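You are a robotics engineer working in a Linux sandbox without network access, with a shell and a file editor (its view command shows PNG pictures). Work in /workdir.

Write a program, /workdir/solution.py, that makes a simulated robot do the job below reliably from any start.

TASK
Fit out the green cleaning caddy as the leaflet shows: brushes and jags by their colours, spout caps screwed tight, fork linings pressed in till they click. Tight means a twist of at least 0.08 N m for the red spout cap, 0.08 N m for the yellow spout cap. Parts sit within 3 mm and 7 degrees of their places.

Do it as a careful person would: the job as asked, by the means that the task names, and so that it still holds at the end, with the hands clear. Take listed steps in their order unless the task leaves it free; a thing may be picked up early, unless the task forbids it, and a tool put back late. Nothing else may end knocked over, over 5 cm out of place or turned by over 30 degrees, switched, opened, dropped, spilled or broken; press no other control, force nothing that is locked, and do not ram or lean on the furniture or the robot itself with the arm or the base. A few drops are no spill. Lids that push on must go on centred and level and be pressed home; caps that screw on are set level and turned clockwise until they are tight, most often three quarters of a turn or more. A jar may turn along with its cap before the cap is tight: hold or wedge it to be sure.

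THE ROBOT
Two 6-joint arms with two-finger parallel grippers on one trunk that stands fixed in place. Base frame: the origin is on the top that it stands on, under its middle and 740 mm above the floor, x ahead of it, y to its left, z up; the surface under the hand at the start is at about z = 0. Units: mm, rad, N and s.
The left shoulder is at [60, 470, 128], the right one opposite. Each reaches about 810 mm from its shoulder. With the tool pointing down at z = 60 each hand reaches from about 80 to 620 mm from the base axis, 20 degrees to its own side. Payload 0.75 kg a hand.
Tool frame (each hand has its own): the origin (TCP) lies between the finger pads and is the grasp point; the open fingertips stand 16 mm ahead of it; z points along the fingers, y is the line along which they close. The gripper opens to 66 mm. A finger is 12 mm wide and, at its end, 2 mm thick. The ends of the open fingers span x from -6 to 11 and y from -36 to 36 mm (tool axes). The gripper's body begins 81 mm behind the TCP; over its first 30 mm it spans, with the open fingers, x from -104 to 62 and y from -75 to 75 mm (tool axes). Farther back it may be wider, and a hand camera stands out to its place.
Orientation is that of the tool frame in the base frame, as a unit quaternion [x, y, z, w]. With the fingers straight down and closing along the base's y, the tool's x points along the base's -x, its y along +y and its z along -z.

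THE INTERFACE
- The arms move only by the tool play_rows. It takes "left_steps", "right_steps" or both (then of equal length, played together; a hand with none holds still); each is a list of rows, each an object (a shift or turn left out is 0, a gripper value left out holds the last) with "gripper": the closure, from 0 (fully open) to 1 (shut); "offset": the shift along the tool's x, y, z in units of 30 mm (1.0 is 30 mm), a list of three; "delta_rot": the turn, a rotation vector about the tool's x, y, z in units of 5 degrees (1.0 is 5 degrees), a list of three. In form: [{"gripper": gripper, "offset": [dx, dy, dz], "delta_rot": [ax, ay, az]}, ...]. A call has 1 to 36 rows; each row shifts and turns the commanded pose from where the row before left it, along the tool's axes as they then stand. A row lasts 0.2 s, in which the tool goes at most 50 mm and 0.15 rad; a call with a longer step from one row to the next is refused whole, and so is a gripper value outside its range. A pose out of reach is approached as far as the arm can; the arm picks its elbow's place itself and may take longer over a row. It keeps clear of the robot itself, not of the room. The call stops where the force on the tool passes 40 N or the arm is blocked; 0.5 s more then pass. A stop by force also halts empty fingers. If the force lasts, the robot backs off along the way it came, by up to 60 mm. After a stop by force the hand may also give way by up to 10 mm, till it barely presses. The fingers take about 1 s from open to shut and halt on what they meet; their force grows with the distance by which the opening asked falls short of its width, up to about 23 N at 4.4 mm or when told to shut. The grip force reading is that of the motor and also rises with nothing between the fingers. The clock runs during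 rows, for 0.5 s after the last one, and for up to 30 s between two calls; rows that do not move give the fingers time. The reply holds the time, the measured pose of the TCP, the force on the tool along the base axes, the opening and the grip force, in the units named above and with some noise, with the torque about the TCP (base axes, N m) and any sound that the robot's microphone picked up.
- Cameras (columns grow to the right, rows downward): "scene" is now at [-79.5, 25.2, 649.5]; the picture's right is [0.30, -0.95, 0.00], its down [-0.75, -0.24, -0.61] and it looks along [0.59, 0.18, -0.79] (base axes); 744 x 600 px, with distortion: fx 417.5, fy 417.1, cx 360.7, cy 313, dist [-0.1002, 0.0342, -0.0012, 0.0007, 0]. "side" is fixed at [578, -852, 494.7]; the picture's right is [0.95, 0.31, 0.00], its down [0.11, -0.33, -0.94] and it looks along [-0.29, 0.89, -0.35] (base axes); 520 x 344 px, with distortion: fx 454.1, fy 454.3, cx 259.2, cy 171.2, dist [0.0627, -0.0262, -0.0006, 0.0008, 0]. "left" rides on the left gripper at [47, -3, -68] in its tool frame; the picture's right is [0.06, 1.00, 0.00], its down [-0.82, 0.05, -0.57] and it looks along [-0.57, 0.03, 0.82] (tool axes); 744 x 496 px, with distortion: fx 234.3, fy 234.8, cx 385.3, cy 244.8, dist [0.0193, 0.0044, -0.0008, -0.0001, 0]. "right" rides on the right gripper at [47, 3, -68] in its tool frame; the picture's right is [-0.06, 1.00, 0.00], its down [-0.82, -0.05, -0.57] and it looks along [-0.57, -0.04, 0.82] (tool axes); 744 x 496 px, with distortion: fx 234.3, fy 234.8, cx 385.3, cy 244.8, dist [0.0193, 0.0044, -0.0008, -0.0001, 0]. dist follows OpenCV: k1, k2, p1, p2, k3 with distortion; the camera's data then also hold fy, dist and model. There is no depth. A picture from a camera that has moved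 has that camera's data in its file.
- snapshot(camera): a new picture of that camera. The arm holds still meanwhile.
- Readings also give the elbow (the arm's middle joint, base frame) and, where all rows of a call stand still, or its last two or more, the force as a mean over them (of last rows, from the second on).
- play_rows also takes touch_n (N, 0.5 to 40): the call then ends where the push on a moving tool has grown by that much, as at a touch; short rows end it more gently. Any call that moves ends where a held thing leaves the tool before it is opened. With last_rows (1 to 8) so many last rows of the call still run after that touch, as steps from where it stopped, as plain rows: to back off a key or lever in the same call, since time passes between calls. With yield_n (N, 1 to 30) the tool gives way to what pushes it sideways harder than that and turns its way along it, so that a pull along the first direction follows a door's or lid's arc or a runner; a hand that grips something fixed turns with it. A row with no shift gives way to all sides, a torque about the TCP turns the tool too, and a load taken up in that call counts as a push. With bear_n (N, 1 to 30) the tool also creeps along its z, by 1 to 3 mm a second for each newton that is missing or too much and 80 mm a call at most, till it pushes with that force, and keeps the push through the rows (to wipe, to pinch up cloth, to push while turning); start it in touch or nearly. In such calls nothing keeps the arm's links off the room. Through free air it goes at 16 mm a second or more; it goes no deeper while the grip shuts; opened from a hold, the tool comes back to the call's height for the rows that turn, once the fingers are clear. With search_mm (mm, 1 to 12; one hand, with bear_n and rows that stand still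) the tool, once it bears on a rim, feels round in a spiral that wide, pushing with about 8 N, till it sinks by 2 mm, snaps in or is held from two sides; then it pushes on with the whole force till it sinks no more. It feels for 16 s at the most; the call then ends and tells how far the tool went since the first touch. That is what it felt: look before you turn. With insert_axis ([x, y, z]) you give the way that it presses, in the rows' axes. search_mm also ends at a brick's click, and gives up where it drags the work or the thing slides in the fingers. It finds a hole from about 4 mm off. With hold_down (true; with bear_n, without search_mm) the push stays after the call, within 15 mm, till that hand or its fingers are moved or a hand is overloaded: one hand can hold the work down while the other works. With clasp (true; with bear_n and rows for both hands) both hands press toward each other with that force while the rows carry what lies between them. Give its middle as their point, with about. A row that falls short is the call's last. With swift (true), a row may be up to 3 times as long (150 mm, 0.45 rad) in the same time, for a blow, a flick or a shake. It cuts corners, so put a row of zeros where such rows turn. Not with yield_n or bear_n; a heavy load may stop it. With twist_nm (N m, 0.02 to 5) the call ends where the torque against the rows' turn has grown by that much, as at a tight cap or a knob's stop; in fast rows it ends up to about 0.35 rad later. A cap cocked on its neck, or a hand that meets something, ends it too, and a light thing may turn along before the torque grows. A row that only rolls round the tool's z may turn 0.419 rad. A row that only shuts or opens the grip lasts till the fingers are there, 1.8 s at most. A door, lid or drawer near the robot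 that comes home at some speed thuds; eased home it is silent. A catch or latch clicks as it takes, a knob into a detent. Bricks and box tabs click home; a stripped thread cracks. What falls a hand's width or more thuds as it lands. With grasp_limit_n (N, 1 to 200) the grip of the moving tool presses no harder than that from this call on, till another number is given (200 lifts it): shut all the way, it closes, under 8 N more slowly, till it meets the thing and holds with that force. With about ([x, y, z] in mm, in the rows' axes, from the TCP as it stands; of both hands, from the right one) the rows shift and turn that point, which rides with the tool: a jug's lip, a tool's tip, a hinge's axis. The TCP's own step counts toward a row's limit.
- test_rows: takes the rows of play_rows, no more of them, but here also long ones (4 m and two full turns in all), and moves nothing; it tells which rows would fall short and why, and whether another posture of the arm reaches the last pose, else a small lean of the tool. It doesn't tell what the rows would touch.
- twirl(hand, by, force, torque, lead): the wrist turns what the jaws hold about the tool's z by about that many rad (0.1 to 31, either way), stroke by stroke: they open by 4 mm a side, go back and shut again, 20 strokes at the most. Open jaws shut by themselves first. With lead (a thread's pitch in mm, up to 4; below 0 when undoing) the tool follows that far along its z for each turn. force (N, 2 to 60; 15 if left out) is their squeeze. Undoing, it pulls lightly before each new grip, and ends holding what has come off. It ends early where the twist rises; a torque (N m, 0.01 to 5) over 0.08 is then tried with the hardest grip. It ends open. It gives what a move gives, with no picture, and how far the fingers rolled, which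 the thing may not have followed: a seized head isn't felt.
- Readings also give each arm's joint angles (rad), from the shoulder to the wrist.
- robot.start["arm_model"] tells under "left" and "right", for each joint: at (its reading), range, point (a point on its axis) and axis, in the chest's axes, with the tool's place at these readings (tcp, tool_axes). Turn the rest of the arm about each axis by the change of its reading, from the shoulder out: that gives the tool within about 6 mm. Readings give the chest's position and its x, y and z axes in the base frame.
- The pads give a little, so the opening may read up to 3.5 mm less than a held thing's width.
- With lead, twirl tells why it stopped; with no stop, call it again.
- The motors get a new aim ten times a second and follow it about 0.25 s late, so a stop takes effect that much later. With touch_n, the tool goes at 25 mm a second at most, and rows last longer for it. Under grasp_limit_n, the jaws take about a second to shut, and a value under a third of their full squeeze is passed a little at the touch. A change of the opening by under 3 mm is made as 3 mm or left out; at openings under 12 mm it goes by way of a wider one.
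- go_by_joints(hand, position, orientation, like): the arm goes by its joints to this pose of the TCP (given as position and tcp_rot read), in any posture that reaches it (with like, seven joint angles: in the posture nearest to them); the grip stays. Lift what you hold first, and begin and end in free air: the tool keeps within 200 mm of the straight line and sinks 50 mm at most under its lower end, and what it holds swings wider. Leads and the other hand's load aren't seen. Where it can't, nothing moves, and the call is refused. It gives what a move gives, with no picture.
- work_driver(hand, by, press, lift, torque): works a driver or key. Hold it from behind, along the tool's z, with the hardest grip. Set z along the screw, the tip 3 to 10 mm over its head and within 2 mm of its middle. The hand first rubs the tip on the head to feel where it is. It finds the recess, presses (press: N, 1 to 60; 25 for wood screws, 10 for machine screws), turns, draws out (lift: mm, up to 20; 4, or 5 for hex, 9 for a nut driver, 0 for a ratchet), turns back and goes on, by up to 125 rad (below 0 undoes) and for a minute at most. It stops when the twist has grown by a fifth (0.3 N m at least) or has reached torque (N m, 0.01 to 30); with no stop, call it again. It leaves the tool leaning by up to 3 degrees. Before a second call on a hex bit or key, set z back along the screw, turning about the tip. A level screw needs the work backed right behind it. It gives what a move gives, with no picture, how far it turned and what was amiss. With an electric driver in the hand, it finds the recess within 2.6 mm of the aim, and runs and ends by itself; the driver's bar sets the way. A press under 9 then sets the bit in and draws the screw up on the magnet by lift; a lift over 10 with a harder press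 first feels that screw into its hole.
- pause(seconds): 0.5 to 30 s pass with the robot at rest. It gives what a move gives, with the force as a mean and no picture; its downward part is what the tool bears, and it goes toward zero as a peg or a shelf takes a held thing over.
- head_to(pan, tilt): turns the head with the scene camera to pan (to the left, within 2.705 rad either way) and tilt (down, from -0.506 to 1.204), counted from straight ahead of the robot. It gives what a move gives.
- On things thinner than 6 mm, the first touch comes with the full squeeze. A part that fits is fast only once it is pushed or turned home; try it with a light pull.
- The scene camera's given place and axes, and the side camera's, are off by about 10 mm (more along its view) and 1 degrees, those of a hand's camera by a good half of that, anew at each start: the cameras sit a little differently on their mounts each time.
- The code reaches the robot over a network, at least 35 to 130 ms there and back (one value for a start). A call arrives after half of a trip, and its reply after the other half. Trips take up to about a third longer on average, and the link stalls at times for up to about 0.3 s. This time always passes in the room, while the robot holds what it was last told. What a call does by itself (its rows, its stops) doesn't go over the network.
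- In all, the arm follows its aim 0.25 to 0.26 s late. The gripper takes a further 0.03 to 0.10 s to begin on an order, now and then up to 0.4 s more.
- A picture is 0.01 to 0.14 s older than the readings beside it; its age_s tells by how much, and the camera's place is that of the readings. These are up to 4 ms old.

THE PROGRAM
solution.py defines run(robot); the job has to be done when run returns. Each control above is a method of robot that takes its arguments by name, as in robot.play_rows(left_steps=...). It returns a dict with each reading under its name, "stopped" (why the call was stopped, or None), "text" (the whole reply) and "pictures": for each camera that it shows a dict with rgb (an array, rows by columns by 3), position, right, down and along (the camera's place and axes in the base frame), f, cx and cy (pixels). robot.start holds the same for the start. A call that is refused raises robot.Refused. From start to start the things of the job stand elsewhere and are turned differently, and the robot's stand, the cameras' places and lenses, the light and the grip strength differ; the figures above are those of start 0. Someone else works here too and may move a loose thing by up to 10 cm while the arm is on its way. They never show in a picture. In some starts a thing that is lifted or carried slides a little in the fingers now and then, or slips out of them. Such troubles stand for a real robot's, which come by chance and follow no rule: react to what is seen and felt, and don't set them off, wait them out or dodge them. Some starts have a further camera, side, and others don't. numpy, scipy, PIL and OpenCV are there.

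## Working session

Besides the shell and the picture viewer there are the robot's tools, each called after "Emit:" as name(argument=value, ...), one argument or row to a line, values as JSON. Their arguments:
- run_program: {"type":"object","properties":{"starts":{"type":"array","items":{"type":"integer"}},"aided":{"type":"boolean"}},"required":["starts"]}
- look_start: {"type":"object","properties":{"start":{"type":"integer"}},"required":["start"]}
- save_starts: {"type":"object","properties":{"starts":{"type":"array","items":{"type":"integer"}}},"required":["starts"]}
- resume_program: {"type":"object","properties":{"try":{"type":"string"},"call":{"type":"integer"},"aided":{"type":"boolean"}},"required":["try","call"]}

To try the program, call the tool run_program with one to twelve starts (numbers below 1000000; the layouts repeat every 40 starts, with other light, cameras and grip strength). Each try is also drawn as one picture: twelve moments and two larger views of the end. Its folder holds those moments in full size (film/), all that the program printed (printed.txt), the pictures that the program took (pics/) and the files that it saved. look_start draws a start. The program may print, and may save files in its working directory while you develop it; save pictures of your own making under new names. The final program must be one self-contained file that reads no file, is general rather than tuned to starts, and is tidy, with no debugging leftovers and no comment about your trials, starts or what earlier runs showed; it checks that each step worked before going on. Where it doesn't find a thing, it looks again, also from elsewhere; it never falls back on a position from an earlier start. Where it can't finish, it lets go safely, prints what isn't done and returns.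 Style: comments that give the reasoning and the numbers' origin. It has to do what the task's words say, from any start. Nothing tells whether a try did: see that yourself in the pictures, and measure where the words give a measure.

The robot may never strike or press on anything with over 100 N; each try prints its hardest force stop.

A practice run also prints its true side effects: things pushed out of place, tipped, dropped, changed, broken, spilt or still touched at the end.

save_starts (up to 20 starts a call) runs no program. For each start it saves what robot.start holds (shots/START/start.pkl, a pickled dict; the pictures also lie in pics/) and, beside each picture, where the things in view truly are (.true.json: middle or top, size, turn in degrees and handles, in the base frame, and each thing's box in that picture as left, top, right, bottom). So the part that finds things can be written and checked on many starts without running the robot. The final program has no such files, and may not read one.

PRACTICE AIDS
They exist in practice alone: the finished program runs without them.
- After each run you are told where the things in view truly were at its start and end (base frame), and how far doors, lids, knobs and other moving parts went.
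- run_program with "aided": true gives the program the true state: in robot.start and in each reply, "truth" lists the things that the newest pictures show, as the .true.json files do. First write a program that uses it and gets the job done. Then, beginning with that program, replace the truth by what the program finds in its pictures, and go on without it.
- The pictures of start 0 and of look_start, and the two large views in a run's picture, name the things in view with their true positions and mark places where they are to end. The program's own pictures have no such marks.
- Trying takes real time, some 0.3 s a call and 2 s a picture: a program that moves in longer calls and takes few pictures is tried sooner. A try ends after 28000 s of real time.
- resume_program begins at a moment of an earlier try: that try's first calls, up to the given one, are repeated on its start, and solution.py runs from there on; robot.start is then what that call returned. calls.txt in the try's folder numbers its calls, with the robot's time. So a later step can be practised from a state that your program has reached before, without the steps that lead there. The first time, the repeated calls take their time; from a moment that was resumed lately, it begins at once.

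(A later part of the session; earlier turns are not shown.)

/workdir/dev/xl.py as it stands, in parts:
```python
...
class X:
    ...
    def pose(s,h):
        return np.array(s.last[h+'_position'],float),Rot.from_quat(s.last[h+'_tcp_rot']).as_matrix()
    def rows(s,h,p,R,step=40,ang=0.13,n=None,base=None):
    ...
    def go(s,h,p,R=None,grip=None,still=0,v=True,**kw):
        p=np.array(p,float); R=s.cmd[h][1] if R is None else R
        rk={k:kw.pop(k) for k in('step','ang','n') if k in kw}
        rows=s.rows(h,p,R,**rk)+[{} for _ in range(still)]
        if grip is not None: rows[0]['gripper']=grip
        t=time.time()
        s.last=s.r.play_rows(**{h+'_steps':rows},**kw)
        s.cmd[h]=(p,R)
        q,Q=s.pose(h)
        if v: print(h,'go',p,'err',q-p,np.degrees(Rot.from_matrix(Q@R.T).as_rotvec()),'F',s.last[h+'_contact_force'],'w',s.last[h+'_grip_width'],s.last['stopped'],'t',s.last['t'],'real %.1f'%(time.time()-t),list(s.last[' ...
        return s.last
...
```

Emit:
run_program(
  starts=[0,4,8],
  aided=true,
)

```text
start 0: the program ran to its end; ended at 166 s after 124 calls; force stops 1, the hardest at 40 N; side effects: none; picture: runs/005_start0/film.png
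truly, at the start (base frame, mm): caddy fork middle [445.0, 425.0, 85.0], turned -90.0 degrees; caddy fork middle [445.0, 495.0, 85.0], turned -90.0 degrees; three colour tip block middle [227.0, 493.0, 32.0], turned -166.0 degrees; red bore brush middle [455.0, 162.0, 56.0], turned -90.0 degrees; yellow bore brush middle [455.0, 330.0, 56.0], turned -90.0 degrees; blue bore brush middle [455.0, 106.0, 56.0], turned -90.0 degrees; red patch jag middle [455.0, 50.0, 47.0], turned -90.0 degrees; yellow patch jag middle [455.0, 218.0, 47.0], turned -90.0 degrees; blue patch jag middle [455.0, 274.0, 47.0], turned -90.0 degrees; square solvent bottle middle [231.0, -71.0, 55.0], turned -107.0 degrees; square oil bottle middle [475.0, -184.0, 52.0], turned -140.0 degrees; patch tin middle [171.0, 110.0, 21.0], turned 17.0 degrees; wooden rod handle middle [410.0, -205.0, 71.0], turned -90.0 degrees; brass rod guide middle [533.0, -136.0, 15.0], turned -124.0 degrees; orange fork lining middle [455.0, 580.0, 34.0], turned -90.0 degrees; orange fork lining middle [370.0, 580.0, 34.0], turned -90.0 degrees
truly, at the end (base frame, mm): caddy fork middle [445.0, 425.0, 85.0], turned -90.0 degrees; caddy fork middle [445.0, 495.0, 85.0], turned -90.0 degrees; three colour tip block middle [227.0, 493.0, 32.0], turned -166.0 degrees; red bore brush middle [455.0, 162.0, 56.0], turned -90.0 degrees; yellow bore brush middle [455.0, 330.0, 56.0], turned -90.0 degrees; blue bore brush middle [455.0, 106.0, 56.0], turned -90.0 degrees; red patch jag middle [455.0, 50.0, 47.0], turned -90.0 degrees; yellow patch jag middle [455.0, 218.0, 47.0], turned -90.0 degrees; blue patch jag middle [455.0, 274.0, 47.0], turned -90.0 degrees; square solvent bottle middle [231.0, -71.0, 55.0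], turned -107.0 degrees; square oil bottle middle [475.0, -184.0, 52.0], turned -140.0 degrees; patch tin middle [171.0, 110.0, 21.0], turned 17.0 degrees; wooden rod handle middle [410.0, -205.0, 71.0], turned -92.0 degrees; brass rod guide middle [533.0, -136.0, 15.0], turned -124.0 degrees; orange fork lining middle [455.0, 580.0, 34.0], turned -90.0 degrees; orange fork lining middle [370.0, 580.0, 34.0], turned -90.0 degrees
 40 N (the readings are from after the stop); the commanded pose is now the measured one t 86.8 real 1.3 []
snap left real 1.4
left go [359.74 551.81  85.  ] err [ 25.26 -19.61  90.5 ] [-0.97 -0.82 -5.99] F [0.8, -4.6, -1.9] w 66.0 None t 89.9 real 2.4 []
snap left real 1.9
left go [405. 460. 190.] err [ 22.2 -11.4  89.1] [-0.46 -0.11 -1.95] F [5.1, -0.6, 2.6] w 66.0 None t 96.5 real 1.9 []
snap left real 1.4
left go [431.32 422.41 190.  ] err [ 17.58 -11.81  92.9 ] [-0.37 -0.68 -2.02] F [-4.3, 0.7, -3.4] w 66.0 None t 99.7 real 2.0 []
snap left real 1.4
left go [431.32 497.59 190.  ] err [ 21.28 -14.49  92.4 ] [-0.53 -0.75 -2.02] F [-3.4, -0.5, -1.5] w 66.0 None t 104.6 real 3.4 []
snap left real 2.4
left go [300. 450. 250.] err [23.2 -6.3 91.4] [-0.57 -1.15 -1.95] F [3.2, -0.4, 1.5] w 66.0 None t 108.9 real 0.9 []
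right go [193.41 -84.68 135.  ] err [  4.49  -0.72 -11.7 ] [-1.47 -0.26 -0.53] F [1.8, 3.6, 0.4] w 65.6 None t 113.8 real 1.9 []
snap right real 1.3
right go [ 224.05 -110.39  135.  ] err [ 1.75  1.19 -9.3 ] [-1.33 -0.37 -0.3 ] F [1.3, 3.1, -0.8] w 65.6 None t 116.8 real 2.1 []
snap right real 1.3
right go [ 437.41 -197.68  135.  ] err [ 2.39 -0.92 -9.5 ] [-1.02  0.52 -0.66] F [4.2, 3.0, 0.6] w 65.6 None t 124.4 real 1.2 []
snap right real 1.4
right go [ 468.05 -223.39  135.  ] err [-0.75 -0.91 -1.  ] [-0.42 -0.21 -0.39] F [-2.9, -1.8, -1.6] w 65.6 None t 127.5 real 3.2 []
snap right real 1.9
right go [133.41  96.32 110.  ] err [ 69.89 -79.22 -17.2 ] [-1.81 -0.32 -0.3 ] F [2.0, 6.4, -0.8] w 65.6 None t 135.8 real 1.3 []
snap right real 2.0
right go [164.05  70.61 110.  ] err [ 68.45 -77.51 -15.7 ] [-1.58 -0.43  0.18] F [2.4, 5.4, -0.2] w 65.6 None t 138.8 real 2.6 []
snap right real 1.3
right go [ 372.41 -218.68  160.  ] err [ 69.49 -77.22  -8.1 ] [-0.46  0.62 -0.77] F [4.8, 1.9, 0.7] w 65.6 None t 147.1 real 2.2 []
snap right real 1.3
right go [ 403.05 -244.39  160.  ] err [ 65.95 -76.91  -3.  ] [-0.07  0.09 -0.23] F [-3.8, -1.8, -0.5] w 65.6 None t 150.1 real 2.7 []
snap right real 1.4
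right go [330. -80. 135.] err [ 68.  -76.2   0. ] [-0.11 -0.34  0.34] F [0.6, 0.6, 1.4] w 65.6 None t 157.1 real 1.0 []
snap right real 1.3
right go [330. -80. 135.] err [ 67.8 -76.5  -2. ] [-0.23 -0.34  0.03] F [0.5, 0.5, 0.8] w 65.6 None t 159.8 real 1.8 []
snap right real 1.4
right go [330. -80. 135.] err [ 67.9 -77.3  -3.2] [-0.32 -0.32 -0.16] F [0.9, -0.3, -0.1] w 65.6 None t 162.4 real 1.6 []
snap right real 1.8
real 199.67441320419312 1798304816.4116268

start 4: the program ran to its end; ended at 151 s after 124 calls; force stops 0; side effects: none; picture: runs/005_start4/film.png
truly, at the start (base frame, mm): caddy fork middle [445.0, 425.0, 85.0], turned -90.0 degrees; caddy fork middle [445.0, 495.0, 85.0], turned -90.0 degrees; three colour tip block middle [327.0, 444.0, 32.0], turned -113.0 degrees; red bore brush middle [455.0, 162.0, 56.0], turned -90.0 degrees; yellow bore brush middle [455.0, 330.0, 56.0], turned -90.0 degrees; blue bore brush middle [455.0, 106.0, 56.0], turned -90.0 degrees; red patch jag middle [455.0, 50.0, 47.0], turned -90.0 degrees; yellow patch jag middle [455.0, 218.0, 47.0], turned -90.0 degrees; blue patch jag middle [455.0, 274.0, 47.0], turned -90.0 degrees; square solvent bottle middle [468.0, -175.0, 55.0], turned -76.0 degrees; square oil bottle middle [527.0, -52.0, 40.0], turned -173.0 degrees; patch tin middle [208.0, -161.0, 27.0], turned 114.0 degrees; wooden rod handle middle [410.0, -205.0, 71.0], turned -90.0 degrees; brass rod guide middle [393.0, -55.0, 27.0], turned 171.0 degrees; orange fork lining middle [475.0, 573.0, 25.0], turned 100.0 degrees; orange fork lining middle [364.0, 559.0, 25.0], turned 86.0 degrees
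truly, at the end (base frame, mm): caddy fork middle [445.0, 425.0, 85.0], turned -90.0 degrees; caddy fork middle [453.0, 501.0, 91.0], turned -90.0 degrees; three colour tip block middle [327.0, 444.0, 32.0], turned -113.0 degrees; red bore brush middle [455.0, 162.0, 56.0], turned -90.0 degrees; yellow bore brush middle [455.0, 330.0, 56.0], turned -90.0 degrees; blue bore brush middle [455.0, 106.0, 56.0], turned -90.0 degrees; red patch jag middle [455.0, 50.0, 47.0], turned -90.0 degrees; yellow patch jag middle [455.0, 218.0, 47.0], turned -90.0 degrees; blue patch jag middle [455.0, 274.0, 47.0], turned -90.0 degrees; square solvent bottle middle [468.0, -175.0, 55.0], turned -76.0 degrees; square oil bottle middle [527.0, -52.0, 40.0], turned -173.0 degrees; patch tin middle [208.0, -161.0, 27.0], turned 114.0 degrees; wooden rod handle middle [410.0, -206.0, 71.0], turned -91.0 degrees; brass rod guide middle [393.0, -55.0, 27.0], turned 171.0 degrees; orange fork lining middle [475.0, 573.0, 25.0], turned 100.0 degrees; orange fork lining middle [364.0, 559.0, 25.0], turned 85.0 degrees
2.4 []
snap left real 1.3
left go [334. 559.  85.] err [2.1 1.2 2.2] [-0.34 -0.46  0.  ] F [0.3, 0.2, 1.6] w 65.5 None t 79.5 real 1.4 []
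snap left real 1.2
left go [353.74 530.81  85.  ] err [-6.14 -2.91  1.8 ] [-0.62  0.69 -3.1 ] F [-17.9, -3.6, 6.4] w 65.5 None t 82.6 real 4.7 []
snap left real 1.8
left go [405. 460. 190.] err [ 0.6  0.5 -2.2] [-0.46  0.8   0.11] F [4.1, 0.8, -0.1] w 65.5 None t 88.5 real 1.1 []
snap left real 1.7
left go [431.32 422.41 190.  ] err [-2.02  2.59  0.1 ] [-0.29  0.22  0.05] F [-4.4, 0.3, -1.1] w 65.5 None t 91.5 real 2.4 []
snap left real 1.2
left go [431.32 497.59 190.  ] err [-0.02 -0.89 -1.2 ] [-0.4   0.42 -0.05] F [-1.4, -0.9, -0.8] w 65.5 None t 96.3 real 3.5 []
snap left real 1.8
left go [300. 450. 250.] err [5.6 0.  1. ] [-0.34  0.    0.  ] F [3.1, 0.1, 1.1] w 65.5 None t 100.2 real 1.0 []
right go [ 430.41 -188.68  135.  ] err [  0.79  -2.82 -11.6 ] [-1.18  0.72 -0.53] F [3.8, 3.2, 0.7] w 66.1 None t 104.7 real 2.0 []
snap right real 1.2
right go [ 461.05 -214.39  135.  ] err [-0.45 -0.41 -1.2 ] [-0.5  -0.12  0.18] F [-1.8, -1.6, -0.4] w 66.1 None t 107.5 real 3.3 []
snap right real 1.3
right go [ 170.41 -174.68  110.  ] err [ 2.49 -0.52  2.6 ] [-0.24 -0.62 -0.08] F [0.0, 0.5, 1.4] w 66.1 None t 114.6 real 1.5 []
snap right real 1.3
right go [ 201.05 -200.39  110.  ] err [ 1.05 -1.81 -3.1 ] [-1.01 -0.4   0.1 ] F [2.6, 3.4, 0.9] w 66.1 None t 117.4 real 2.1 []
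snap right real 1.8
right go [355.41 -68.68 110.  ] err [  3.39  -3.52 -13.9 ] [-1.45  0.33 -0.08] F [5.0, 5.0, 0.4] w 66.1 None t 124.7 real 1.4 []
snap right real 1.7
right go [386.05 -94.39 110.  ] err [ -1.45  -0.81 -12.1 ] [-1.67  0.39  0.02] F [0.7, 1.8, -1.5] w 66.1 None t 127.5 real 1.8 []
snap right real 1.2
right go [ 372.41 -218.68  160.  ] err [ 2.69 -3.12 -7.5 ] [-1.14  0.5  -0.19] F [3.4, 4.0, 0.5] w 66.1 None t 133.8 real 2.0 []
snap right real 1.1
right go [ 403.05 -244.39  160.  ] err [-1.85 -2.01 -1.3 ] [-0.5  -0.12  0.02] F [-4.6, -1.8, -0.8] w 66.1 None t 136.6 real 2.5 []
snap right real 1.3
right go [330. -80. 135.] err [-2.1  0.1  0.9] [-0.34 -0.46  0.46] F [1.2, 1.4, 1.2] w 66.1 None t 143.2 real 1.1 []
snap right real 1.3
right go [330. -80. 135.] err [-0.5 -1.  -0.9] [-0.55 -0.47  0.18] F [-1.0, -1.2, 0.6] w 66.1 None t 145.6 real 1.7 []
snap right real 1.3
right go [330. -80. 135.] err [-0.5 -1.1 -1.1] [-0.57 -0.41  0.16] F [-0.7, 0.0, -0.5] w 66.1 None t 148.2 real 1.9 []
snap right real 1.8
real 199.3696174621582 1798304815.944005

start 8: the program ran to its end; ended at 157 s after 119 calls; force stops 1, the hardest at 40 N; side effects: none; picture: runs/005_start8/film.png
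truly, at the start (base frame, mm): caddy fork middle [445.0, 475.0, 85.0], turned -90.0 degrees; caddy fork middle [445.0, 545.0, 85.0], turned -90.0 degrees; three colour tip block middle [203.0, 587.0, 32.0], turned 54.0 degrees; red bore brush middle [455.0, 212.0, 56.0], turned -90.0 degrees; yellow bore brush middle [455.0, 380.0, 56.0], turned -90.0 degrees; blue bore brush middle [455.0, 156.0, 56.0], turned -90.0 degrees; red patch jag middle [455.0, 100.0, 47.0], turned -90.0 degrees; yellow patch jag middle [455.0, 268.0, 47.0], turned -90.0 degrees; blue patch jag middle [455.0, 324.0, 47.0], turned -90.0 degrees; square solvent bottle middle [317.0, -53.0, 55.0], turned 39.0 degrees; square oil bottle middle [209.0, -30.0, 52.0], turned 177.0 degrees; patch tin middle [166.0, 41.0, 15.0], turned -29.0 degrees; wooden rod handle middle [410.0, -155.0, 71.0], turned -90.0 degrees; brass rod guide middle [339.0, -158.0, 27.0], turned 180.0 degrees; orange fork lining middle [480.0, 652.0, 25.0], turned 44.0 degrees; orange fork lining middle [370.0, 630.0, 34.0], turned -90.0 degrees
truly, at the end (base frame, mm): caddy fork middle [445.0, 475.0, 85.0], turned -90.0 degrees; caddy fork middle [445.0, 545.0, 85.0], turned -90.0 degrees; three colour tip block middle [203.0, 587.0, 32.0], turned 54.0 degrees; red bore brush middle [455.0, 212.0, 56.0], turned -90.0 degrees; yellow bore brush middle [455.0, 380.0, 56.0], turned -90.0 degrees; blue bore brush middle [455.0, 156.0, 56.0], turned -90.0 degrees; red patch jag middle [455.0, 100.0, 47.0], turned -90.0 degrees; yellow patch jag middle [455.0, 268.0, 47.0], turned -90.0 degrees; blue patch jag middle [455.0, 324.0, 47.0], turned -90.0 degrees; square solvent bottle middle [317.0, -53.0, 55.0], turned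 39.0 degrees; square oil bottle middle [209.0, -30.0, 52.0], turned 177.0 degrees; patch tin middle [166.0, 41.0, 15.0], turned -29.0 degrees; wooden rod handle middle [410.0, -155.0, 71.0], turned -90.0 degrees; brass rod guide middle [339.0, -158.0, 27.0], turned 180.0 degrees; orange fork lining middle [480.0, 652.0, 25.0], turned 44.0 degrees; orange fork lining middle [370.0, 630.0, 34.0], turned -90.0 degrees
3  1.03 -1.37] F [4.1, 0.7, 2.7] w 66.0 None t 81.9 real 1.8 []
snap left real 1.1
left go [431.32 472.41 190.  ] err [ 23.58  -6.61 103.3 ] [-0.73  0.05 -1.35] F [-1.9, -0.3, -0.6] w 66.0 None t 85.0 real 2.2 []
snap left real 1.3
left go [431.32 547.59 190.  ] err [ 24.78 -10.59 101.9 ] [-0.76  0.11 -1.2 ] F [-4.6, -0.6, -3.6] w 66.0 None t 90.0 real 3.5 []
snap left real 2.3
left go [300. 450. 250.] err [ 27.   -5.1 101.8] [-0.69 -0.11 -1.26] F [2.6, -0.7, 0.8] w 66.0 None t 94.4 real 1.4 []
right go [279.41 -66.68 135.  ] err [  4.99  -1.42 -11.5 ] [-1.77  0.15 -0.08] F [2.9, 4.9, 1.2] w 66.0 None t 99.3 real 1.2 []
snap right real 1.3
right go [310.05 -92.39 135.  ] err [  2.35  -0.81 -10.7 ] [-1.7   0.07  0.02] F [1.8, 4.3, -1.0] w 66.0 None t 102.2 real 1.8 []
snap right real 1.9
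right go [171.41 -43.68 135.  ] err [  0.99  -2.72 -13.5 ] [-2.03 -0.36 -0.42] F [0.8, 5.8, -0.5] w 66.0 None t 108.9 real 1.2 []
snap right real 2.0
right go [202.05 -69.39 135.  ] err [  1.65  -1.91 -10.1 ] [-1.99 -0.48  0.02] F [1.0, 4.1, 0.3] w 66.0 None t 111.9 real 1.8 []
snap right real 1.4
right go [128.41  27.32 110.  ] err [ 47.19 -14.82  99.3 ] [ -1.01  -0.88 -19.54] F [-2.0, -6.2, -2.6] w 66.0 None t 118.0 real 0.6 []
snap right real 1.3
right go [159.05   1.61 110.  ] err [ 36.25 -22.61  90.4 ] [ -2.12  -0.88 -19.74] F [1.7, 5.7, 1.1] w 66.0 None t 120.9 real 1.9 []
snap right real 1.3
right go [ 301.41 -171.68  110.  ] err [-17.21 -56.72  97.  ] [ -1.15  -0.09 -16.22] F [2.7, 3.3, 1.8] w 66.0 None t 128.4 real 1.1 []
snap right real 1.3
right go [ 332.05 -197.39  110.  ] err [-24.55 -64.21  94.7 ] [ -0.99  -0.08 -16.15] F [2.2, 2.0, 0.2] w 66.0 None t 131.4 real 2.2 []
snap right real 1.9
right go [ 372.41 -168.68  160.  ] err [-17.51 -79.32  92.2 ] [ -1.08   0.16 -16.44] F [4.1, 2.1, 1.0] w 66.0 None t 138.0 real 1.2 []
snap right real 1.2
right go [ 403.05 -194.39  160.  ] err [-27.15 -85.11  92.3 ] [ -0.78   0.39 -16.15] F [1.5, -0.3, -1.3] w 66.0 None t 141.0 real 2.4 []
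snap right real 2.0
right go [330. -30. 135.] err [ 20.3 -70.   86.5] [ -1.72   0.   -15.74] F [3.9, 4.8, 2.1] w 66.0 None t 148.0 real 1.3 []
snap right real 1.3
right go [330. -30. 135.] err [ 20.5 -70.6  89.3] [ -1.6   -0.04 -16.04] F [-2.0, -1.4, -2.2] w 66.0 None t 150.5 real 1.7 []
snap right real 1.8
right go [330. -30. 135.] err [ 21.6 -70.5  88.8] [ -1.22  -0.24 -15.85] F [4.0, 4.1, 2.3] w 66.0 None t 153.1 real 1.7 []
snap right real 1.3
real 186.4027075767517 1798304799.4866545
```

```bash
cd /workdir; ls runs; tail -qn1 runs/00[5-9]*/printed.txt
```

```text
002_start1
004_start0
005_start0
005_start4
005_start8
real 199.67441320419312 1798304816.4116268
real 199.3696174621582 1798304815.944005
real 186.4027075767517 1798304799.4866545
```

```bash
cd /workdir; cat > dev/mont.py <<'E'
import cv2,numpy as np,pickle,sys
def load(run): return pickle.load(open(f'/workdir/runs/{run}/log.pkl','rb'))
def mont(ims,n,out,labels=None):
    H=max(i.shape[0] for i in ims);W=max(i.shape[1] for i in ims)
    o=[]
    for k,i in enumerate(ims):
        c=np.zeros((H,W,3),np.uint8);c[:i.shape[0],:i.shape[1]]=i
        if labels is not None: cv2.putText(c,str(labels[k]),(3,16),0,.55,(255,255,0),2)
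        o.append(c)
    while len(o)%n: o.append(o[0]*0)
    cv2.imwrite('/workdir/pics/'+out+'.png',np.vstack([np.hstack(o[i:i+n]) for i in range(0,len(o),n)])[...,::-1])
def gam(im,g=.7): return (255*(im/255.)**g).astype(np.uint8)
E
python3 - <<'E'
import sys;sys.path.insert(0,'dev')
from mont import *
L=load('005_start4')
print(len(L))
mont([gam(l[1]['rgb'][::-1,::-1]) for l in L[12:18]],2,'a',range(12,18))
mont([cv2.resize(gam(l[1]['rgb']),None,fx=.33,fy=.33,interpolation=cv2.INTER_AREA) for l in L[18:]],6,'b',range(18,99))
E
```

```text
51
```

View /workdir/pics/a.png

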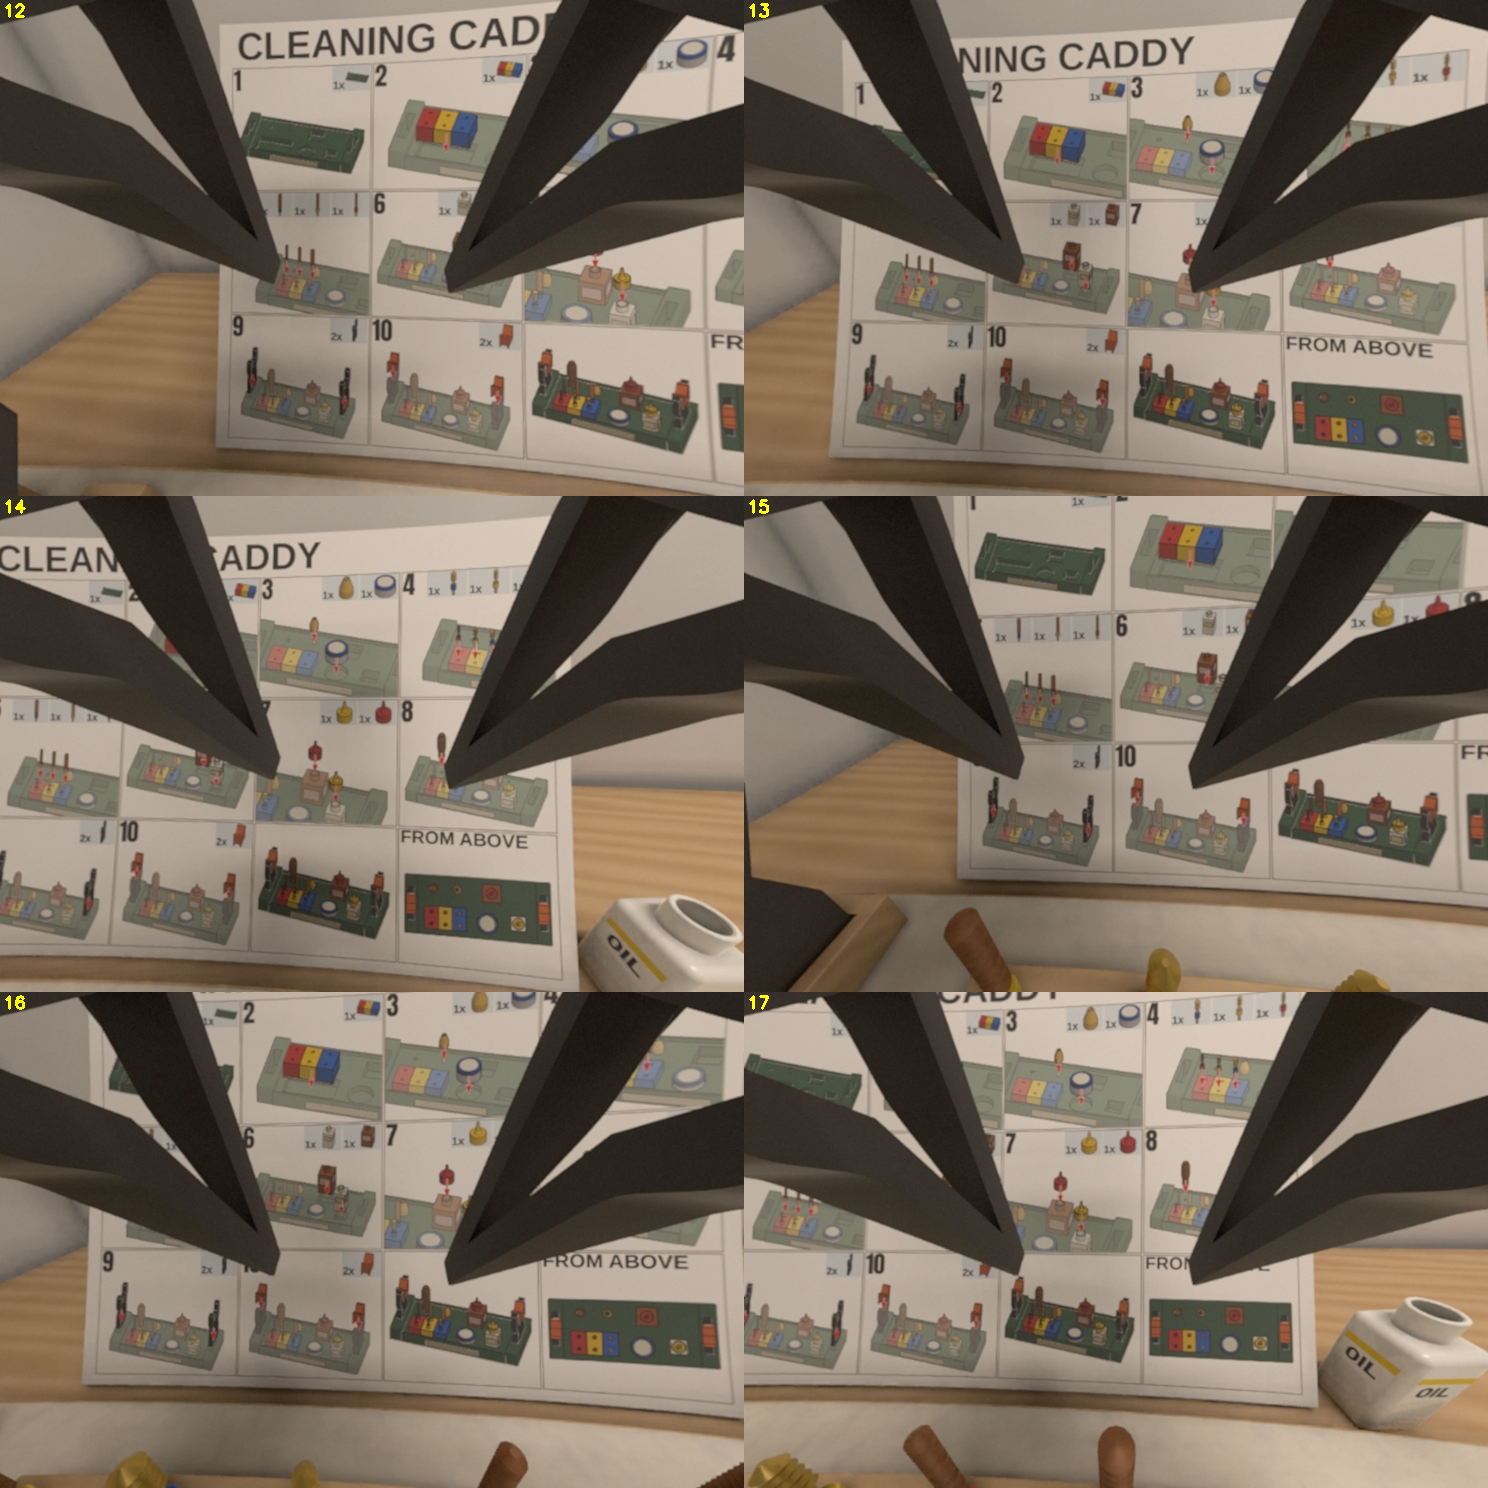

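View /workdir/pics/b.png

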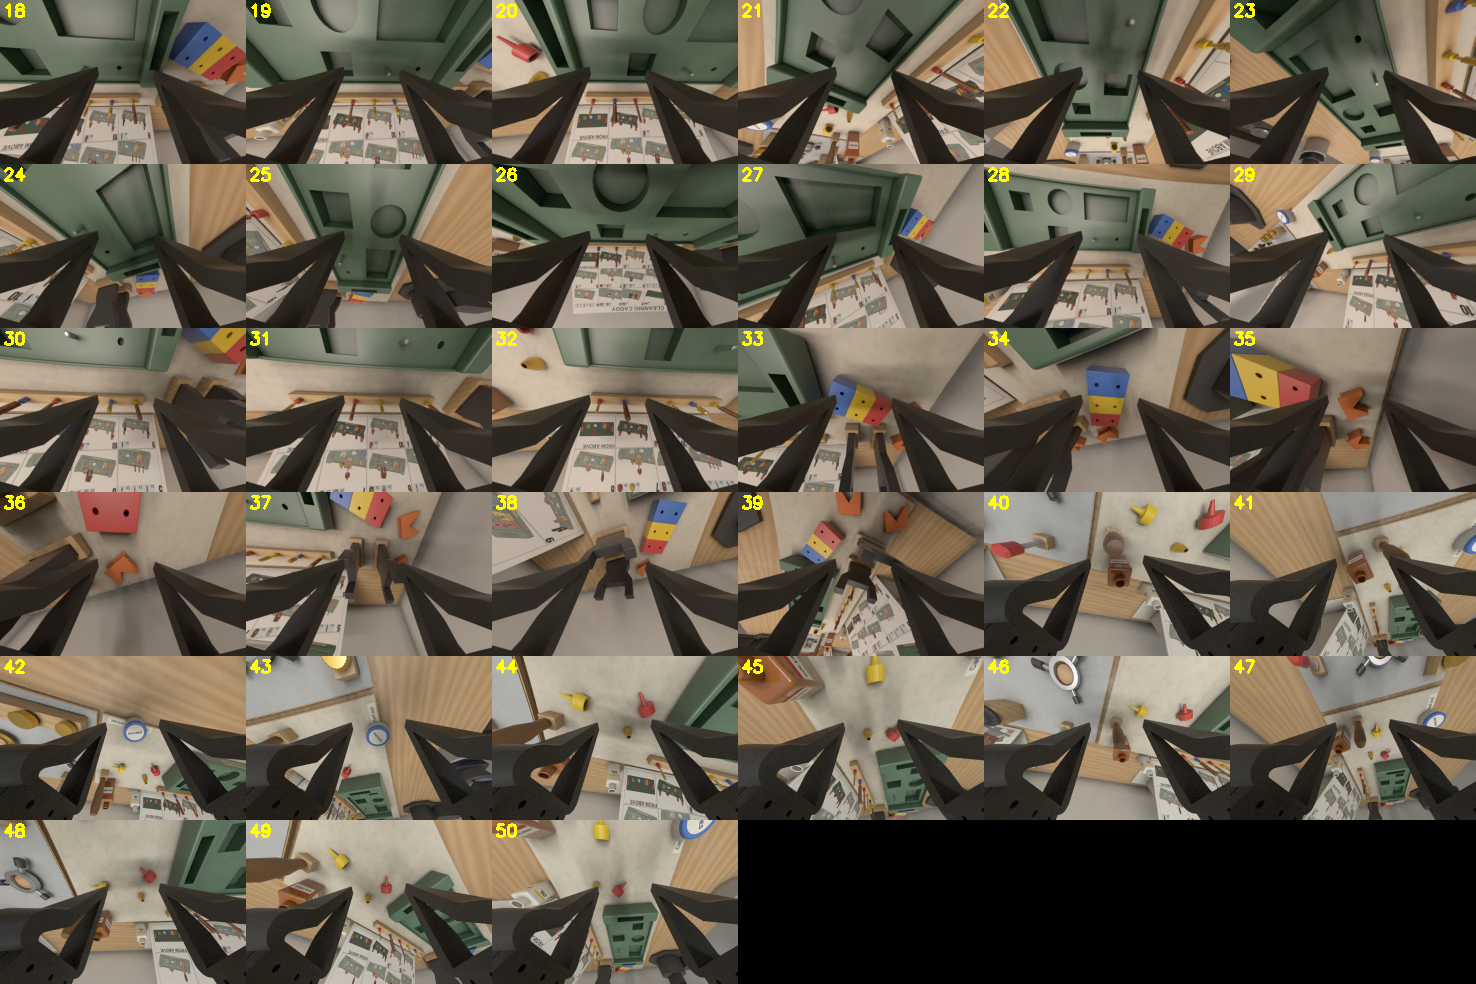

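```bash
cd /workdir; python3 - <<'E'
import sys;sys.path.insert(0,'dev')
from mont import *
L=load('005_start4')
def Z(k,x,y,w=150,h=100,f=5): return cv2.resize(gam(L[k][1]['rgb'][::-1,::-1])[y:y+h,x:x+w],None,fx=f,fy=f,interpolation=cv2.INTER_LANCZOS4)
mont([Z(17,405,30),Z(15,235,155),Z(15,530,260),Z(16,545,290),Z(15,385,270),Z(12,510,240)],2,'a')
E
```

```text
(no output)
```

View /workdir/pics/a.png

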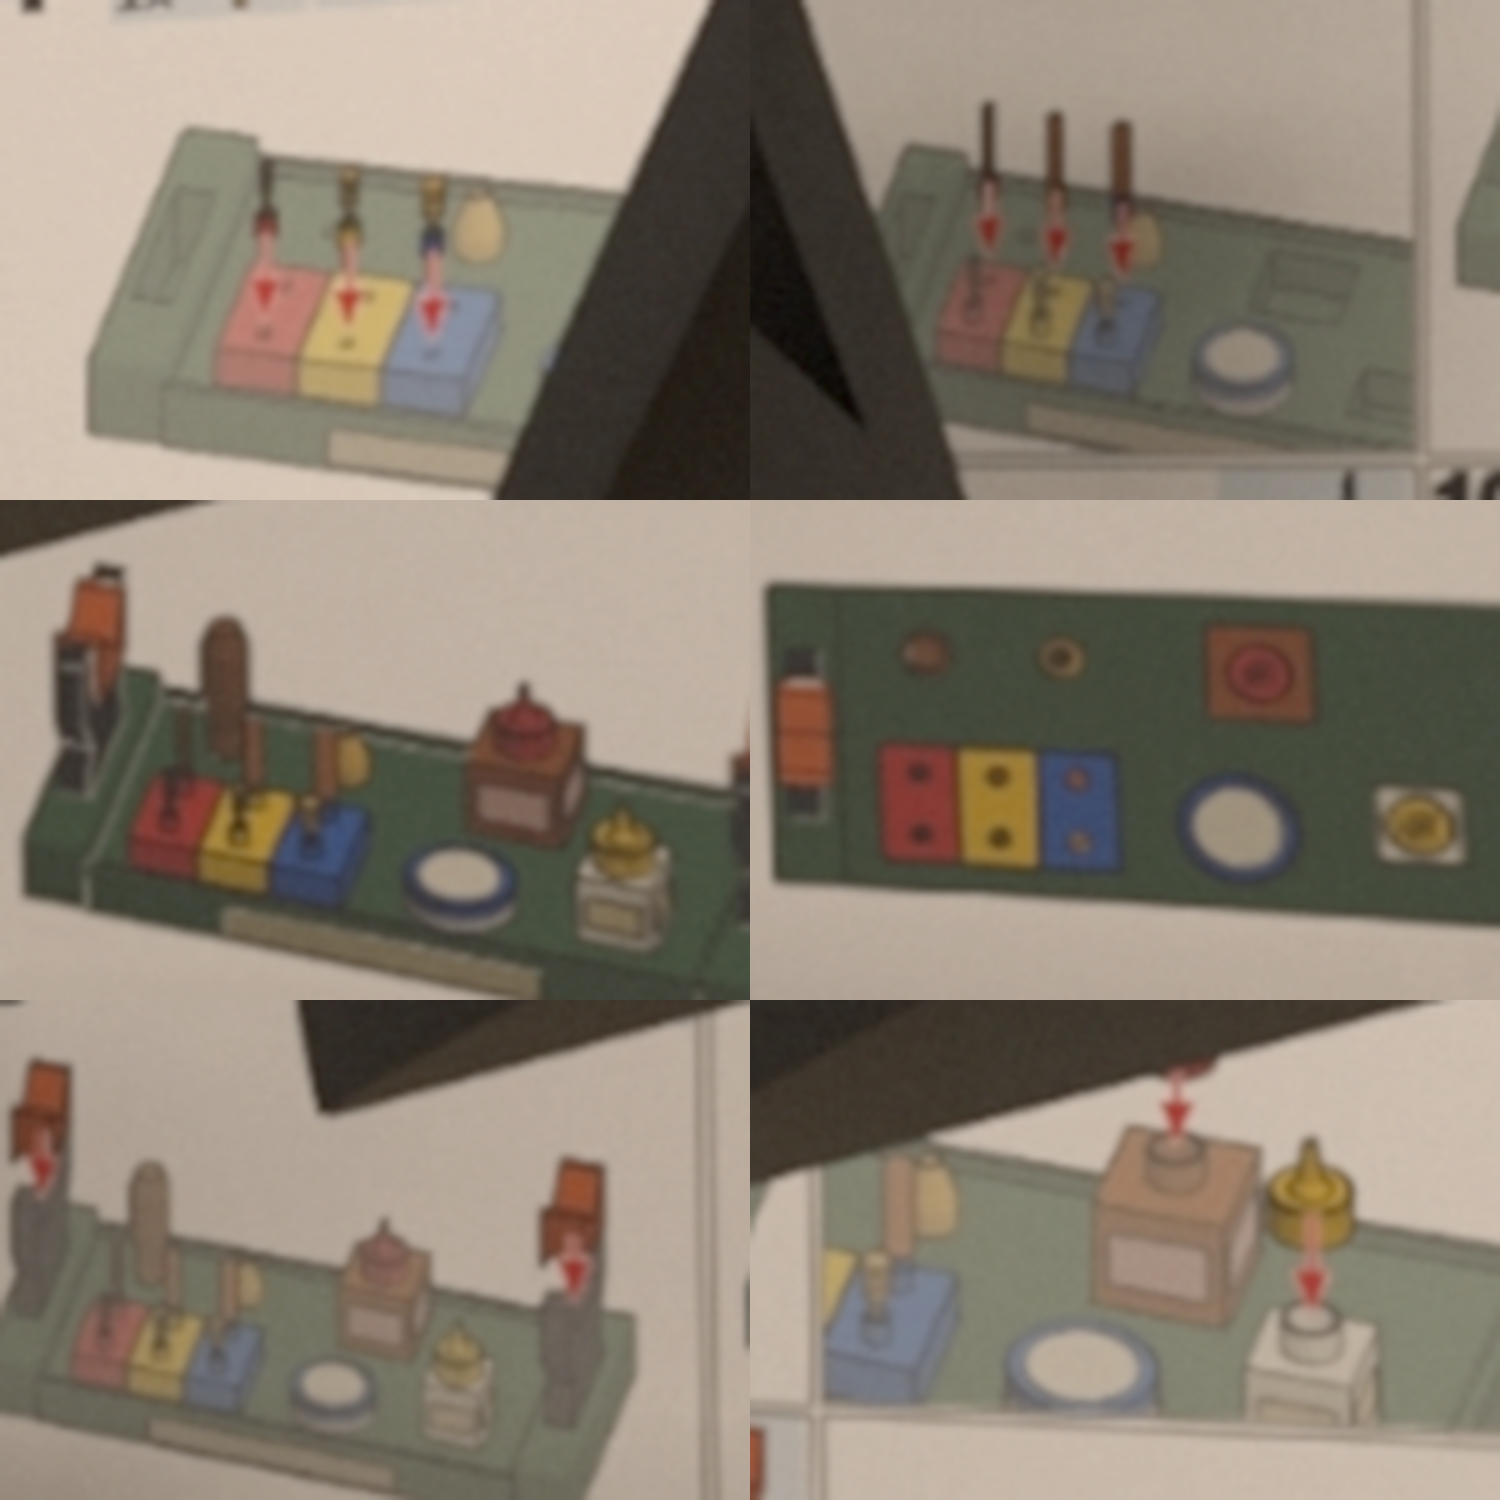

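```bash
cd /workdir; python3 - <<'E'
import sys;sys.path.insert(0,'dev')
from mont import *
L=load('005_start4');L0=load('005_start0');L8=load('005_start8')
def Z(L,k,x,y,w=165,h=165,f=3,g=.6): return cv2.resize(gam(L[k][1]['rgb'],g)[y:y+h,x:x+w],None,fx=f,fy=f,interpolation=cv2.INTER_CUBIC)[::-1,::-1].copy()
mont([Z(L,35,380,140),Z(L,36,280,150),Z(L,39,400,10),Z(L,38,240,90,248,248,2),Z(L,39,260,130,248,248,2),Z(L,37,240,100,248,248,2),Z(L,44,150,60),Z(L,44,350,90),Z(L,45,340,0)],3,'a')
mont([cv2.resize(gam(l[1]['rgb']),None,fx=.33,fy=.33,interpolation=cv2.INTER_AREA) for l in L0[33:]+L8[27:]],6,'b',list(range(33,len(L0)))+list(range(27,99)))
E
```

```text
(no output)
```

View /workdir/pics/a.png

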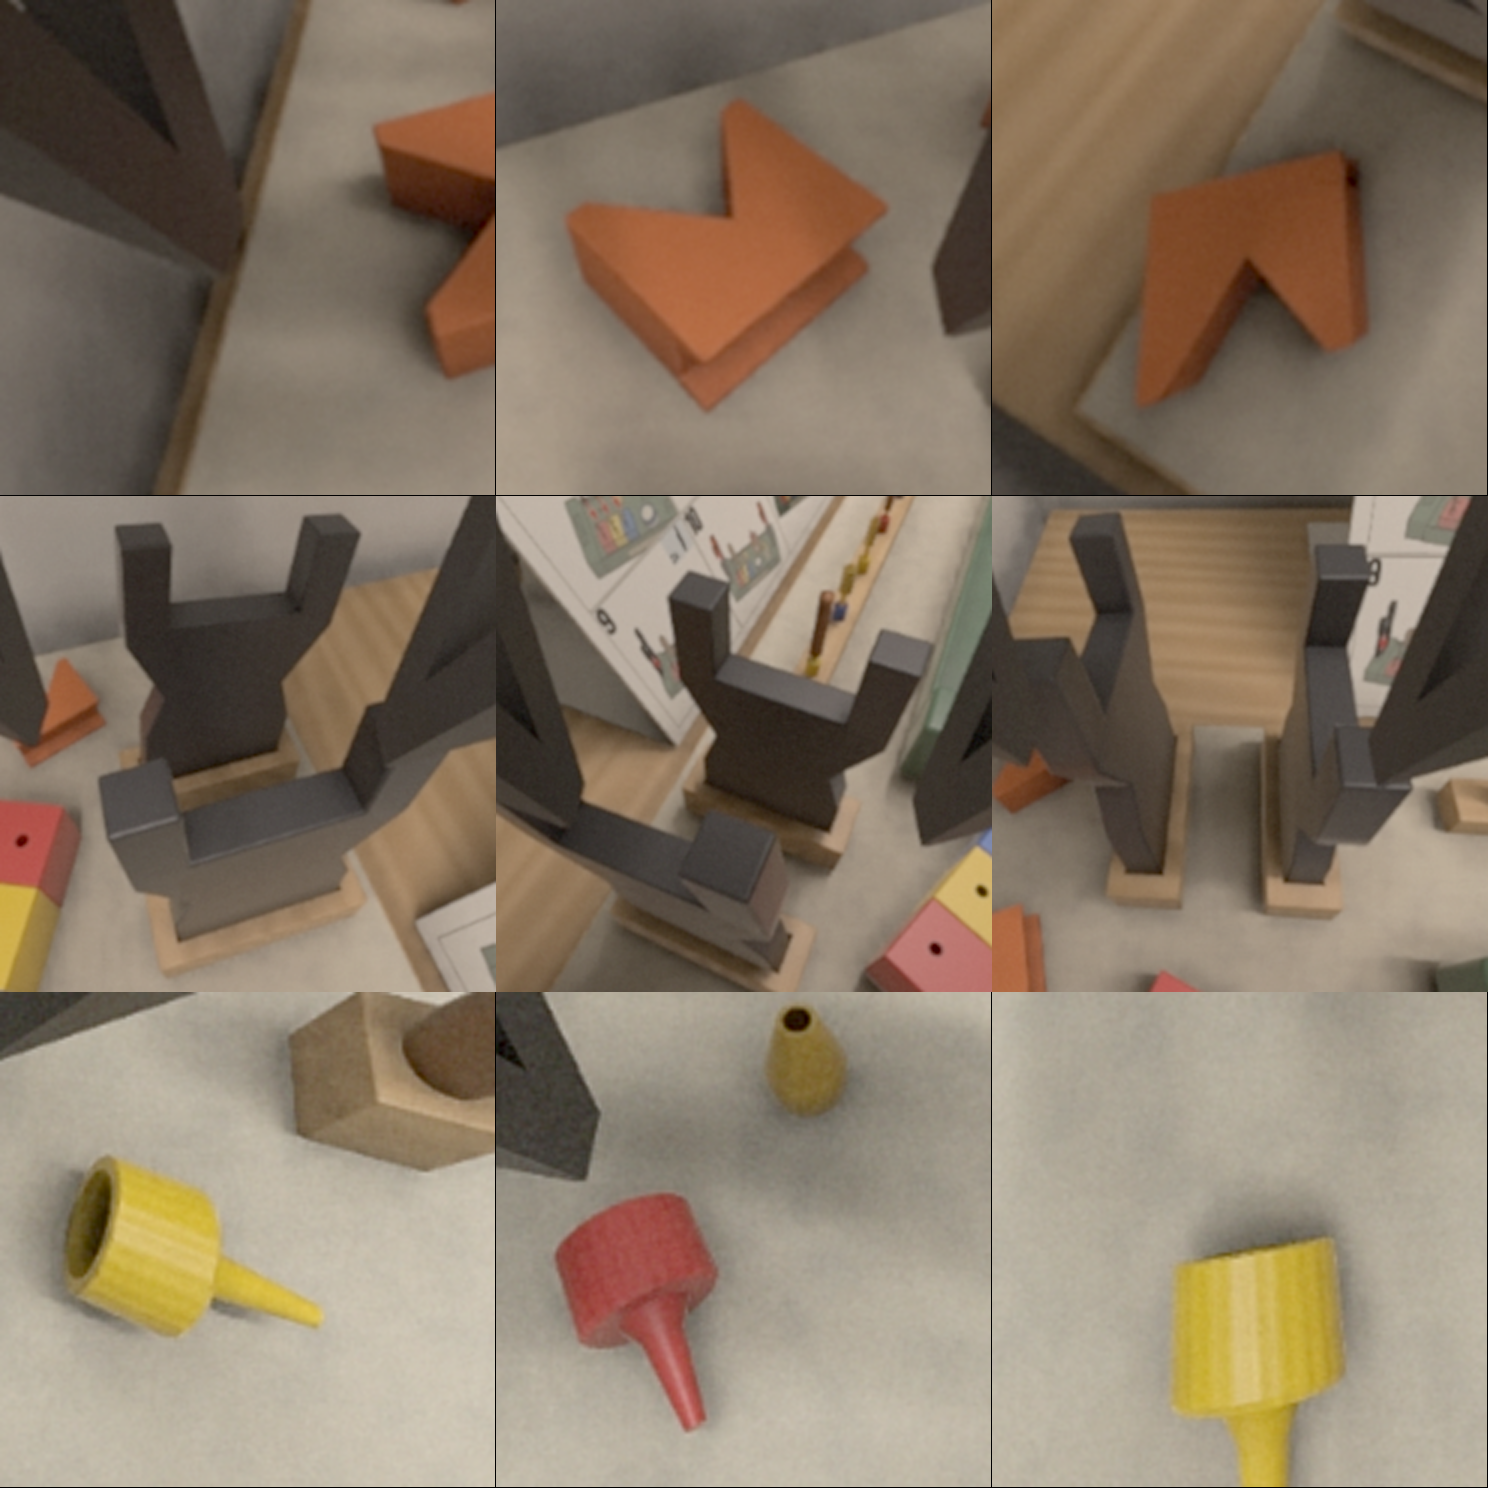

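View /workdir/pics/b.png

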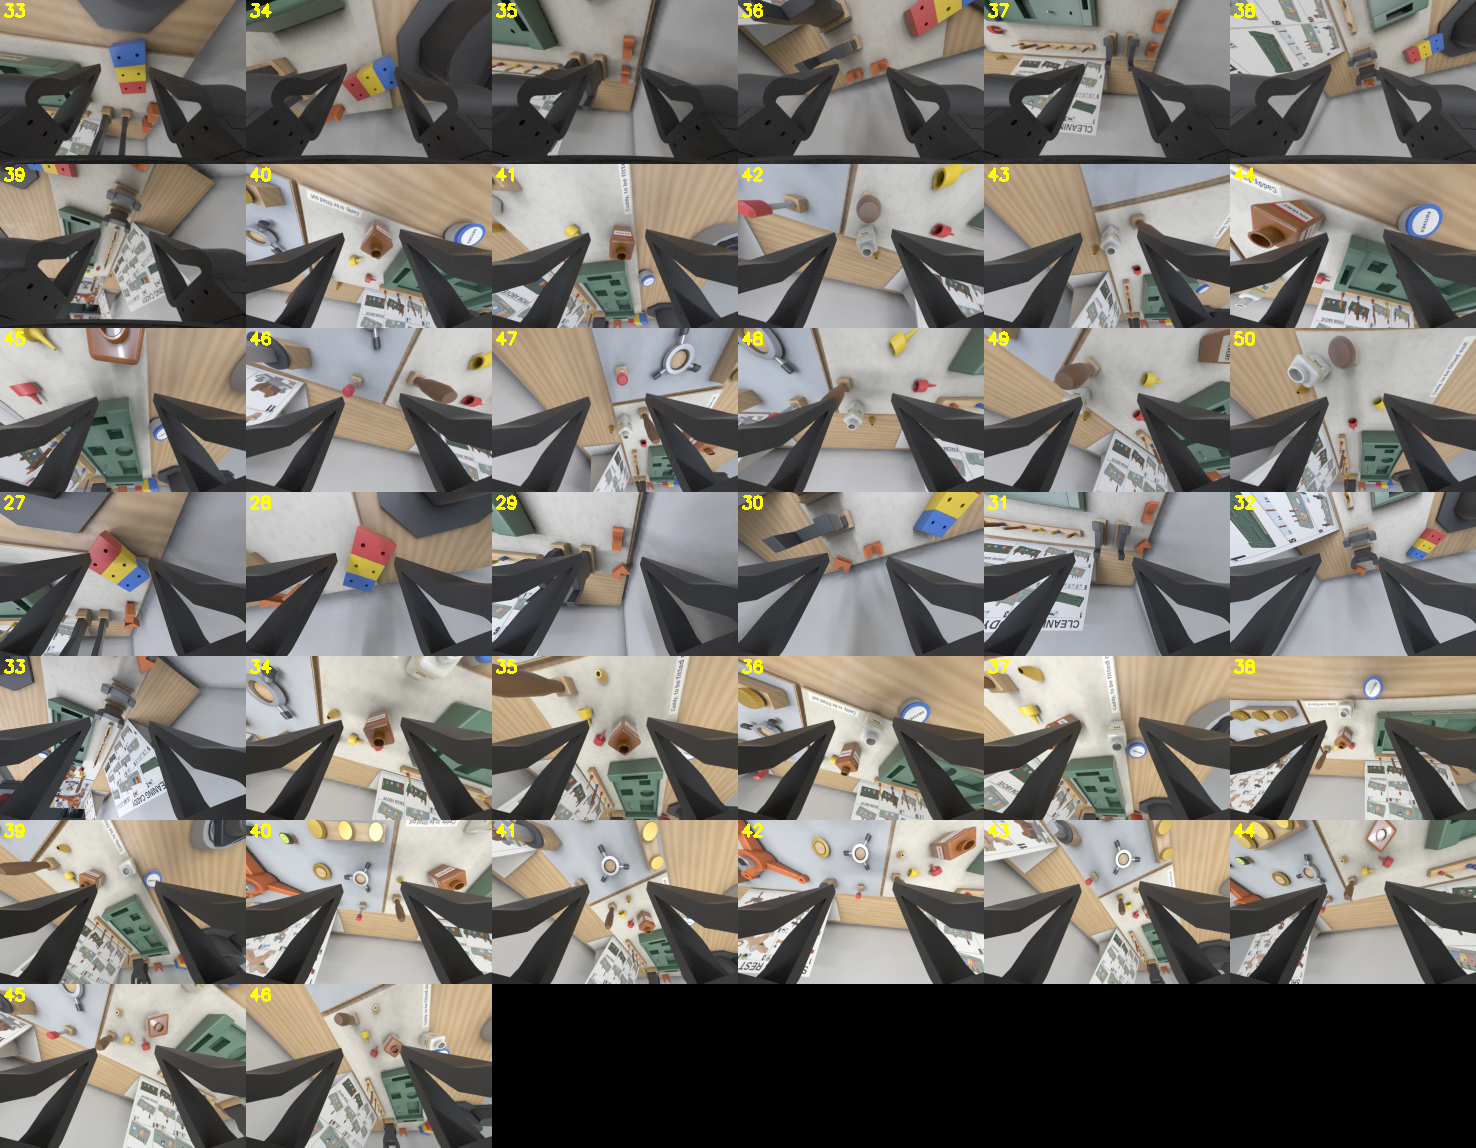

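```bash
cd /workdir; df -h . | tail -1; python3 - <<'E'
import sys;sys.path.insert(0,'dev')
from mont import *
def ortho(p,z,x0,x1,y0,y1,s):
    X,Y=np.meshgrid(np.arange(x1,x0,-1/s),np.arange(y1,y0,-1/s),indexing='ij')
    P=np.stack([X,Y,0*X+z],-1).reshape(-1,3)-p['position']
    C=P@np.array([p['right'],p['down'],p['along']]).T
    uv,_=cv2.projectPoints(C[:,None],np.zeros(3),np.zeros(3),np.array([[p['f'],0,p['cx']],[0,p['fy'],p['cy']],[0,0,1]]),p['dist'])
    uv=uv.reshape(X.shape+(2,)).astype(np.float32)
    o=cv2.remap(gam(p['rgb'],.6),uv[...,0],uv[...,1],cv2.INTER_CUBIC)
    for y in range(y0,y1+1,20): cv2.putText(o,str(y),(int((y1-y)*s)-10,12),0,.4,(255,0,255),1); cv2.line(o,(int((y1-y)*s),14),(int((y1-y)*s),24),(255,0,255))
    for x in range(x0,x1+1,20): cv2.putText(o,str(x),(12,int((x1-x)*s)+4),0,.4,(255,0,255),1); cv2.line(o,(0,int((x1-x)*s)),(10,int((x1-x)*s)),(255,0,255))
    return o
L=load('005_start4')
d=pickle.load(open('shots/0/start.pkl','rb'))
mont([ortho(d['pictures']['scene'],45,200,420,-20,400,3),ortho(L[0][1],45,200,420,-20,400,3)],1,'a')
mont([gam(L[k][1]['rgb'],.6) for k in (0,28,22,26)],2,'b')
E
```

```text
/dev/vda        252G  1.9G   80G   3% /
```

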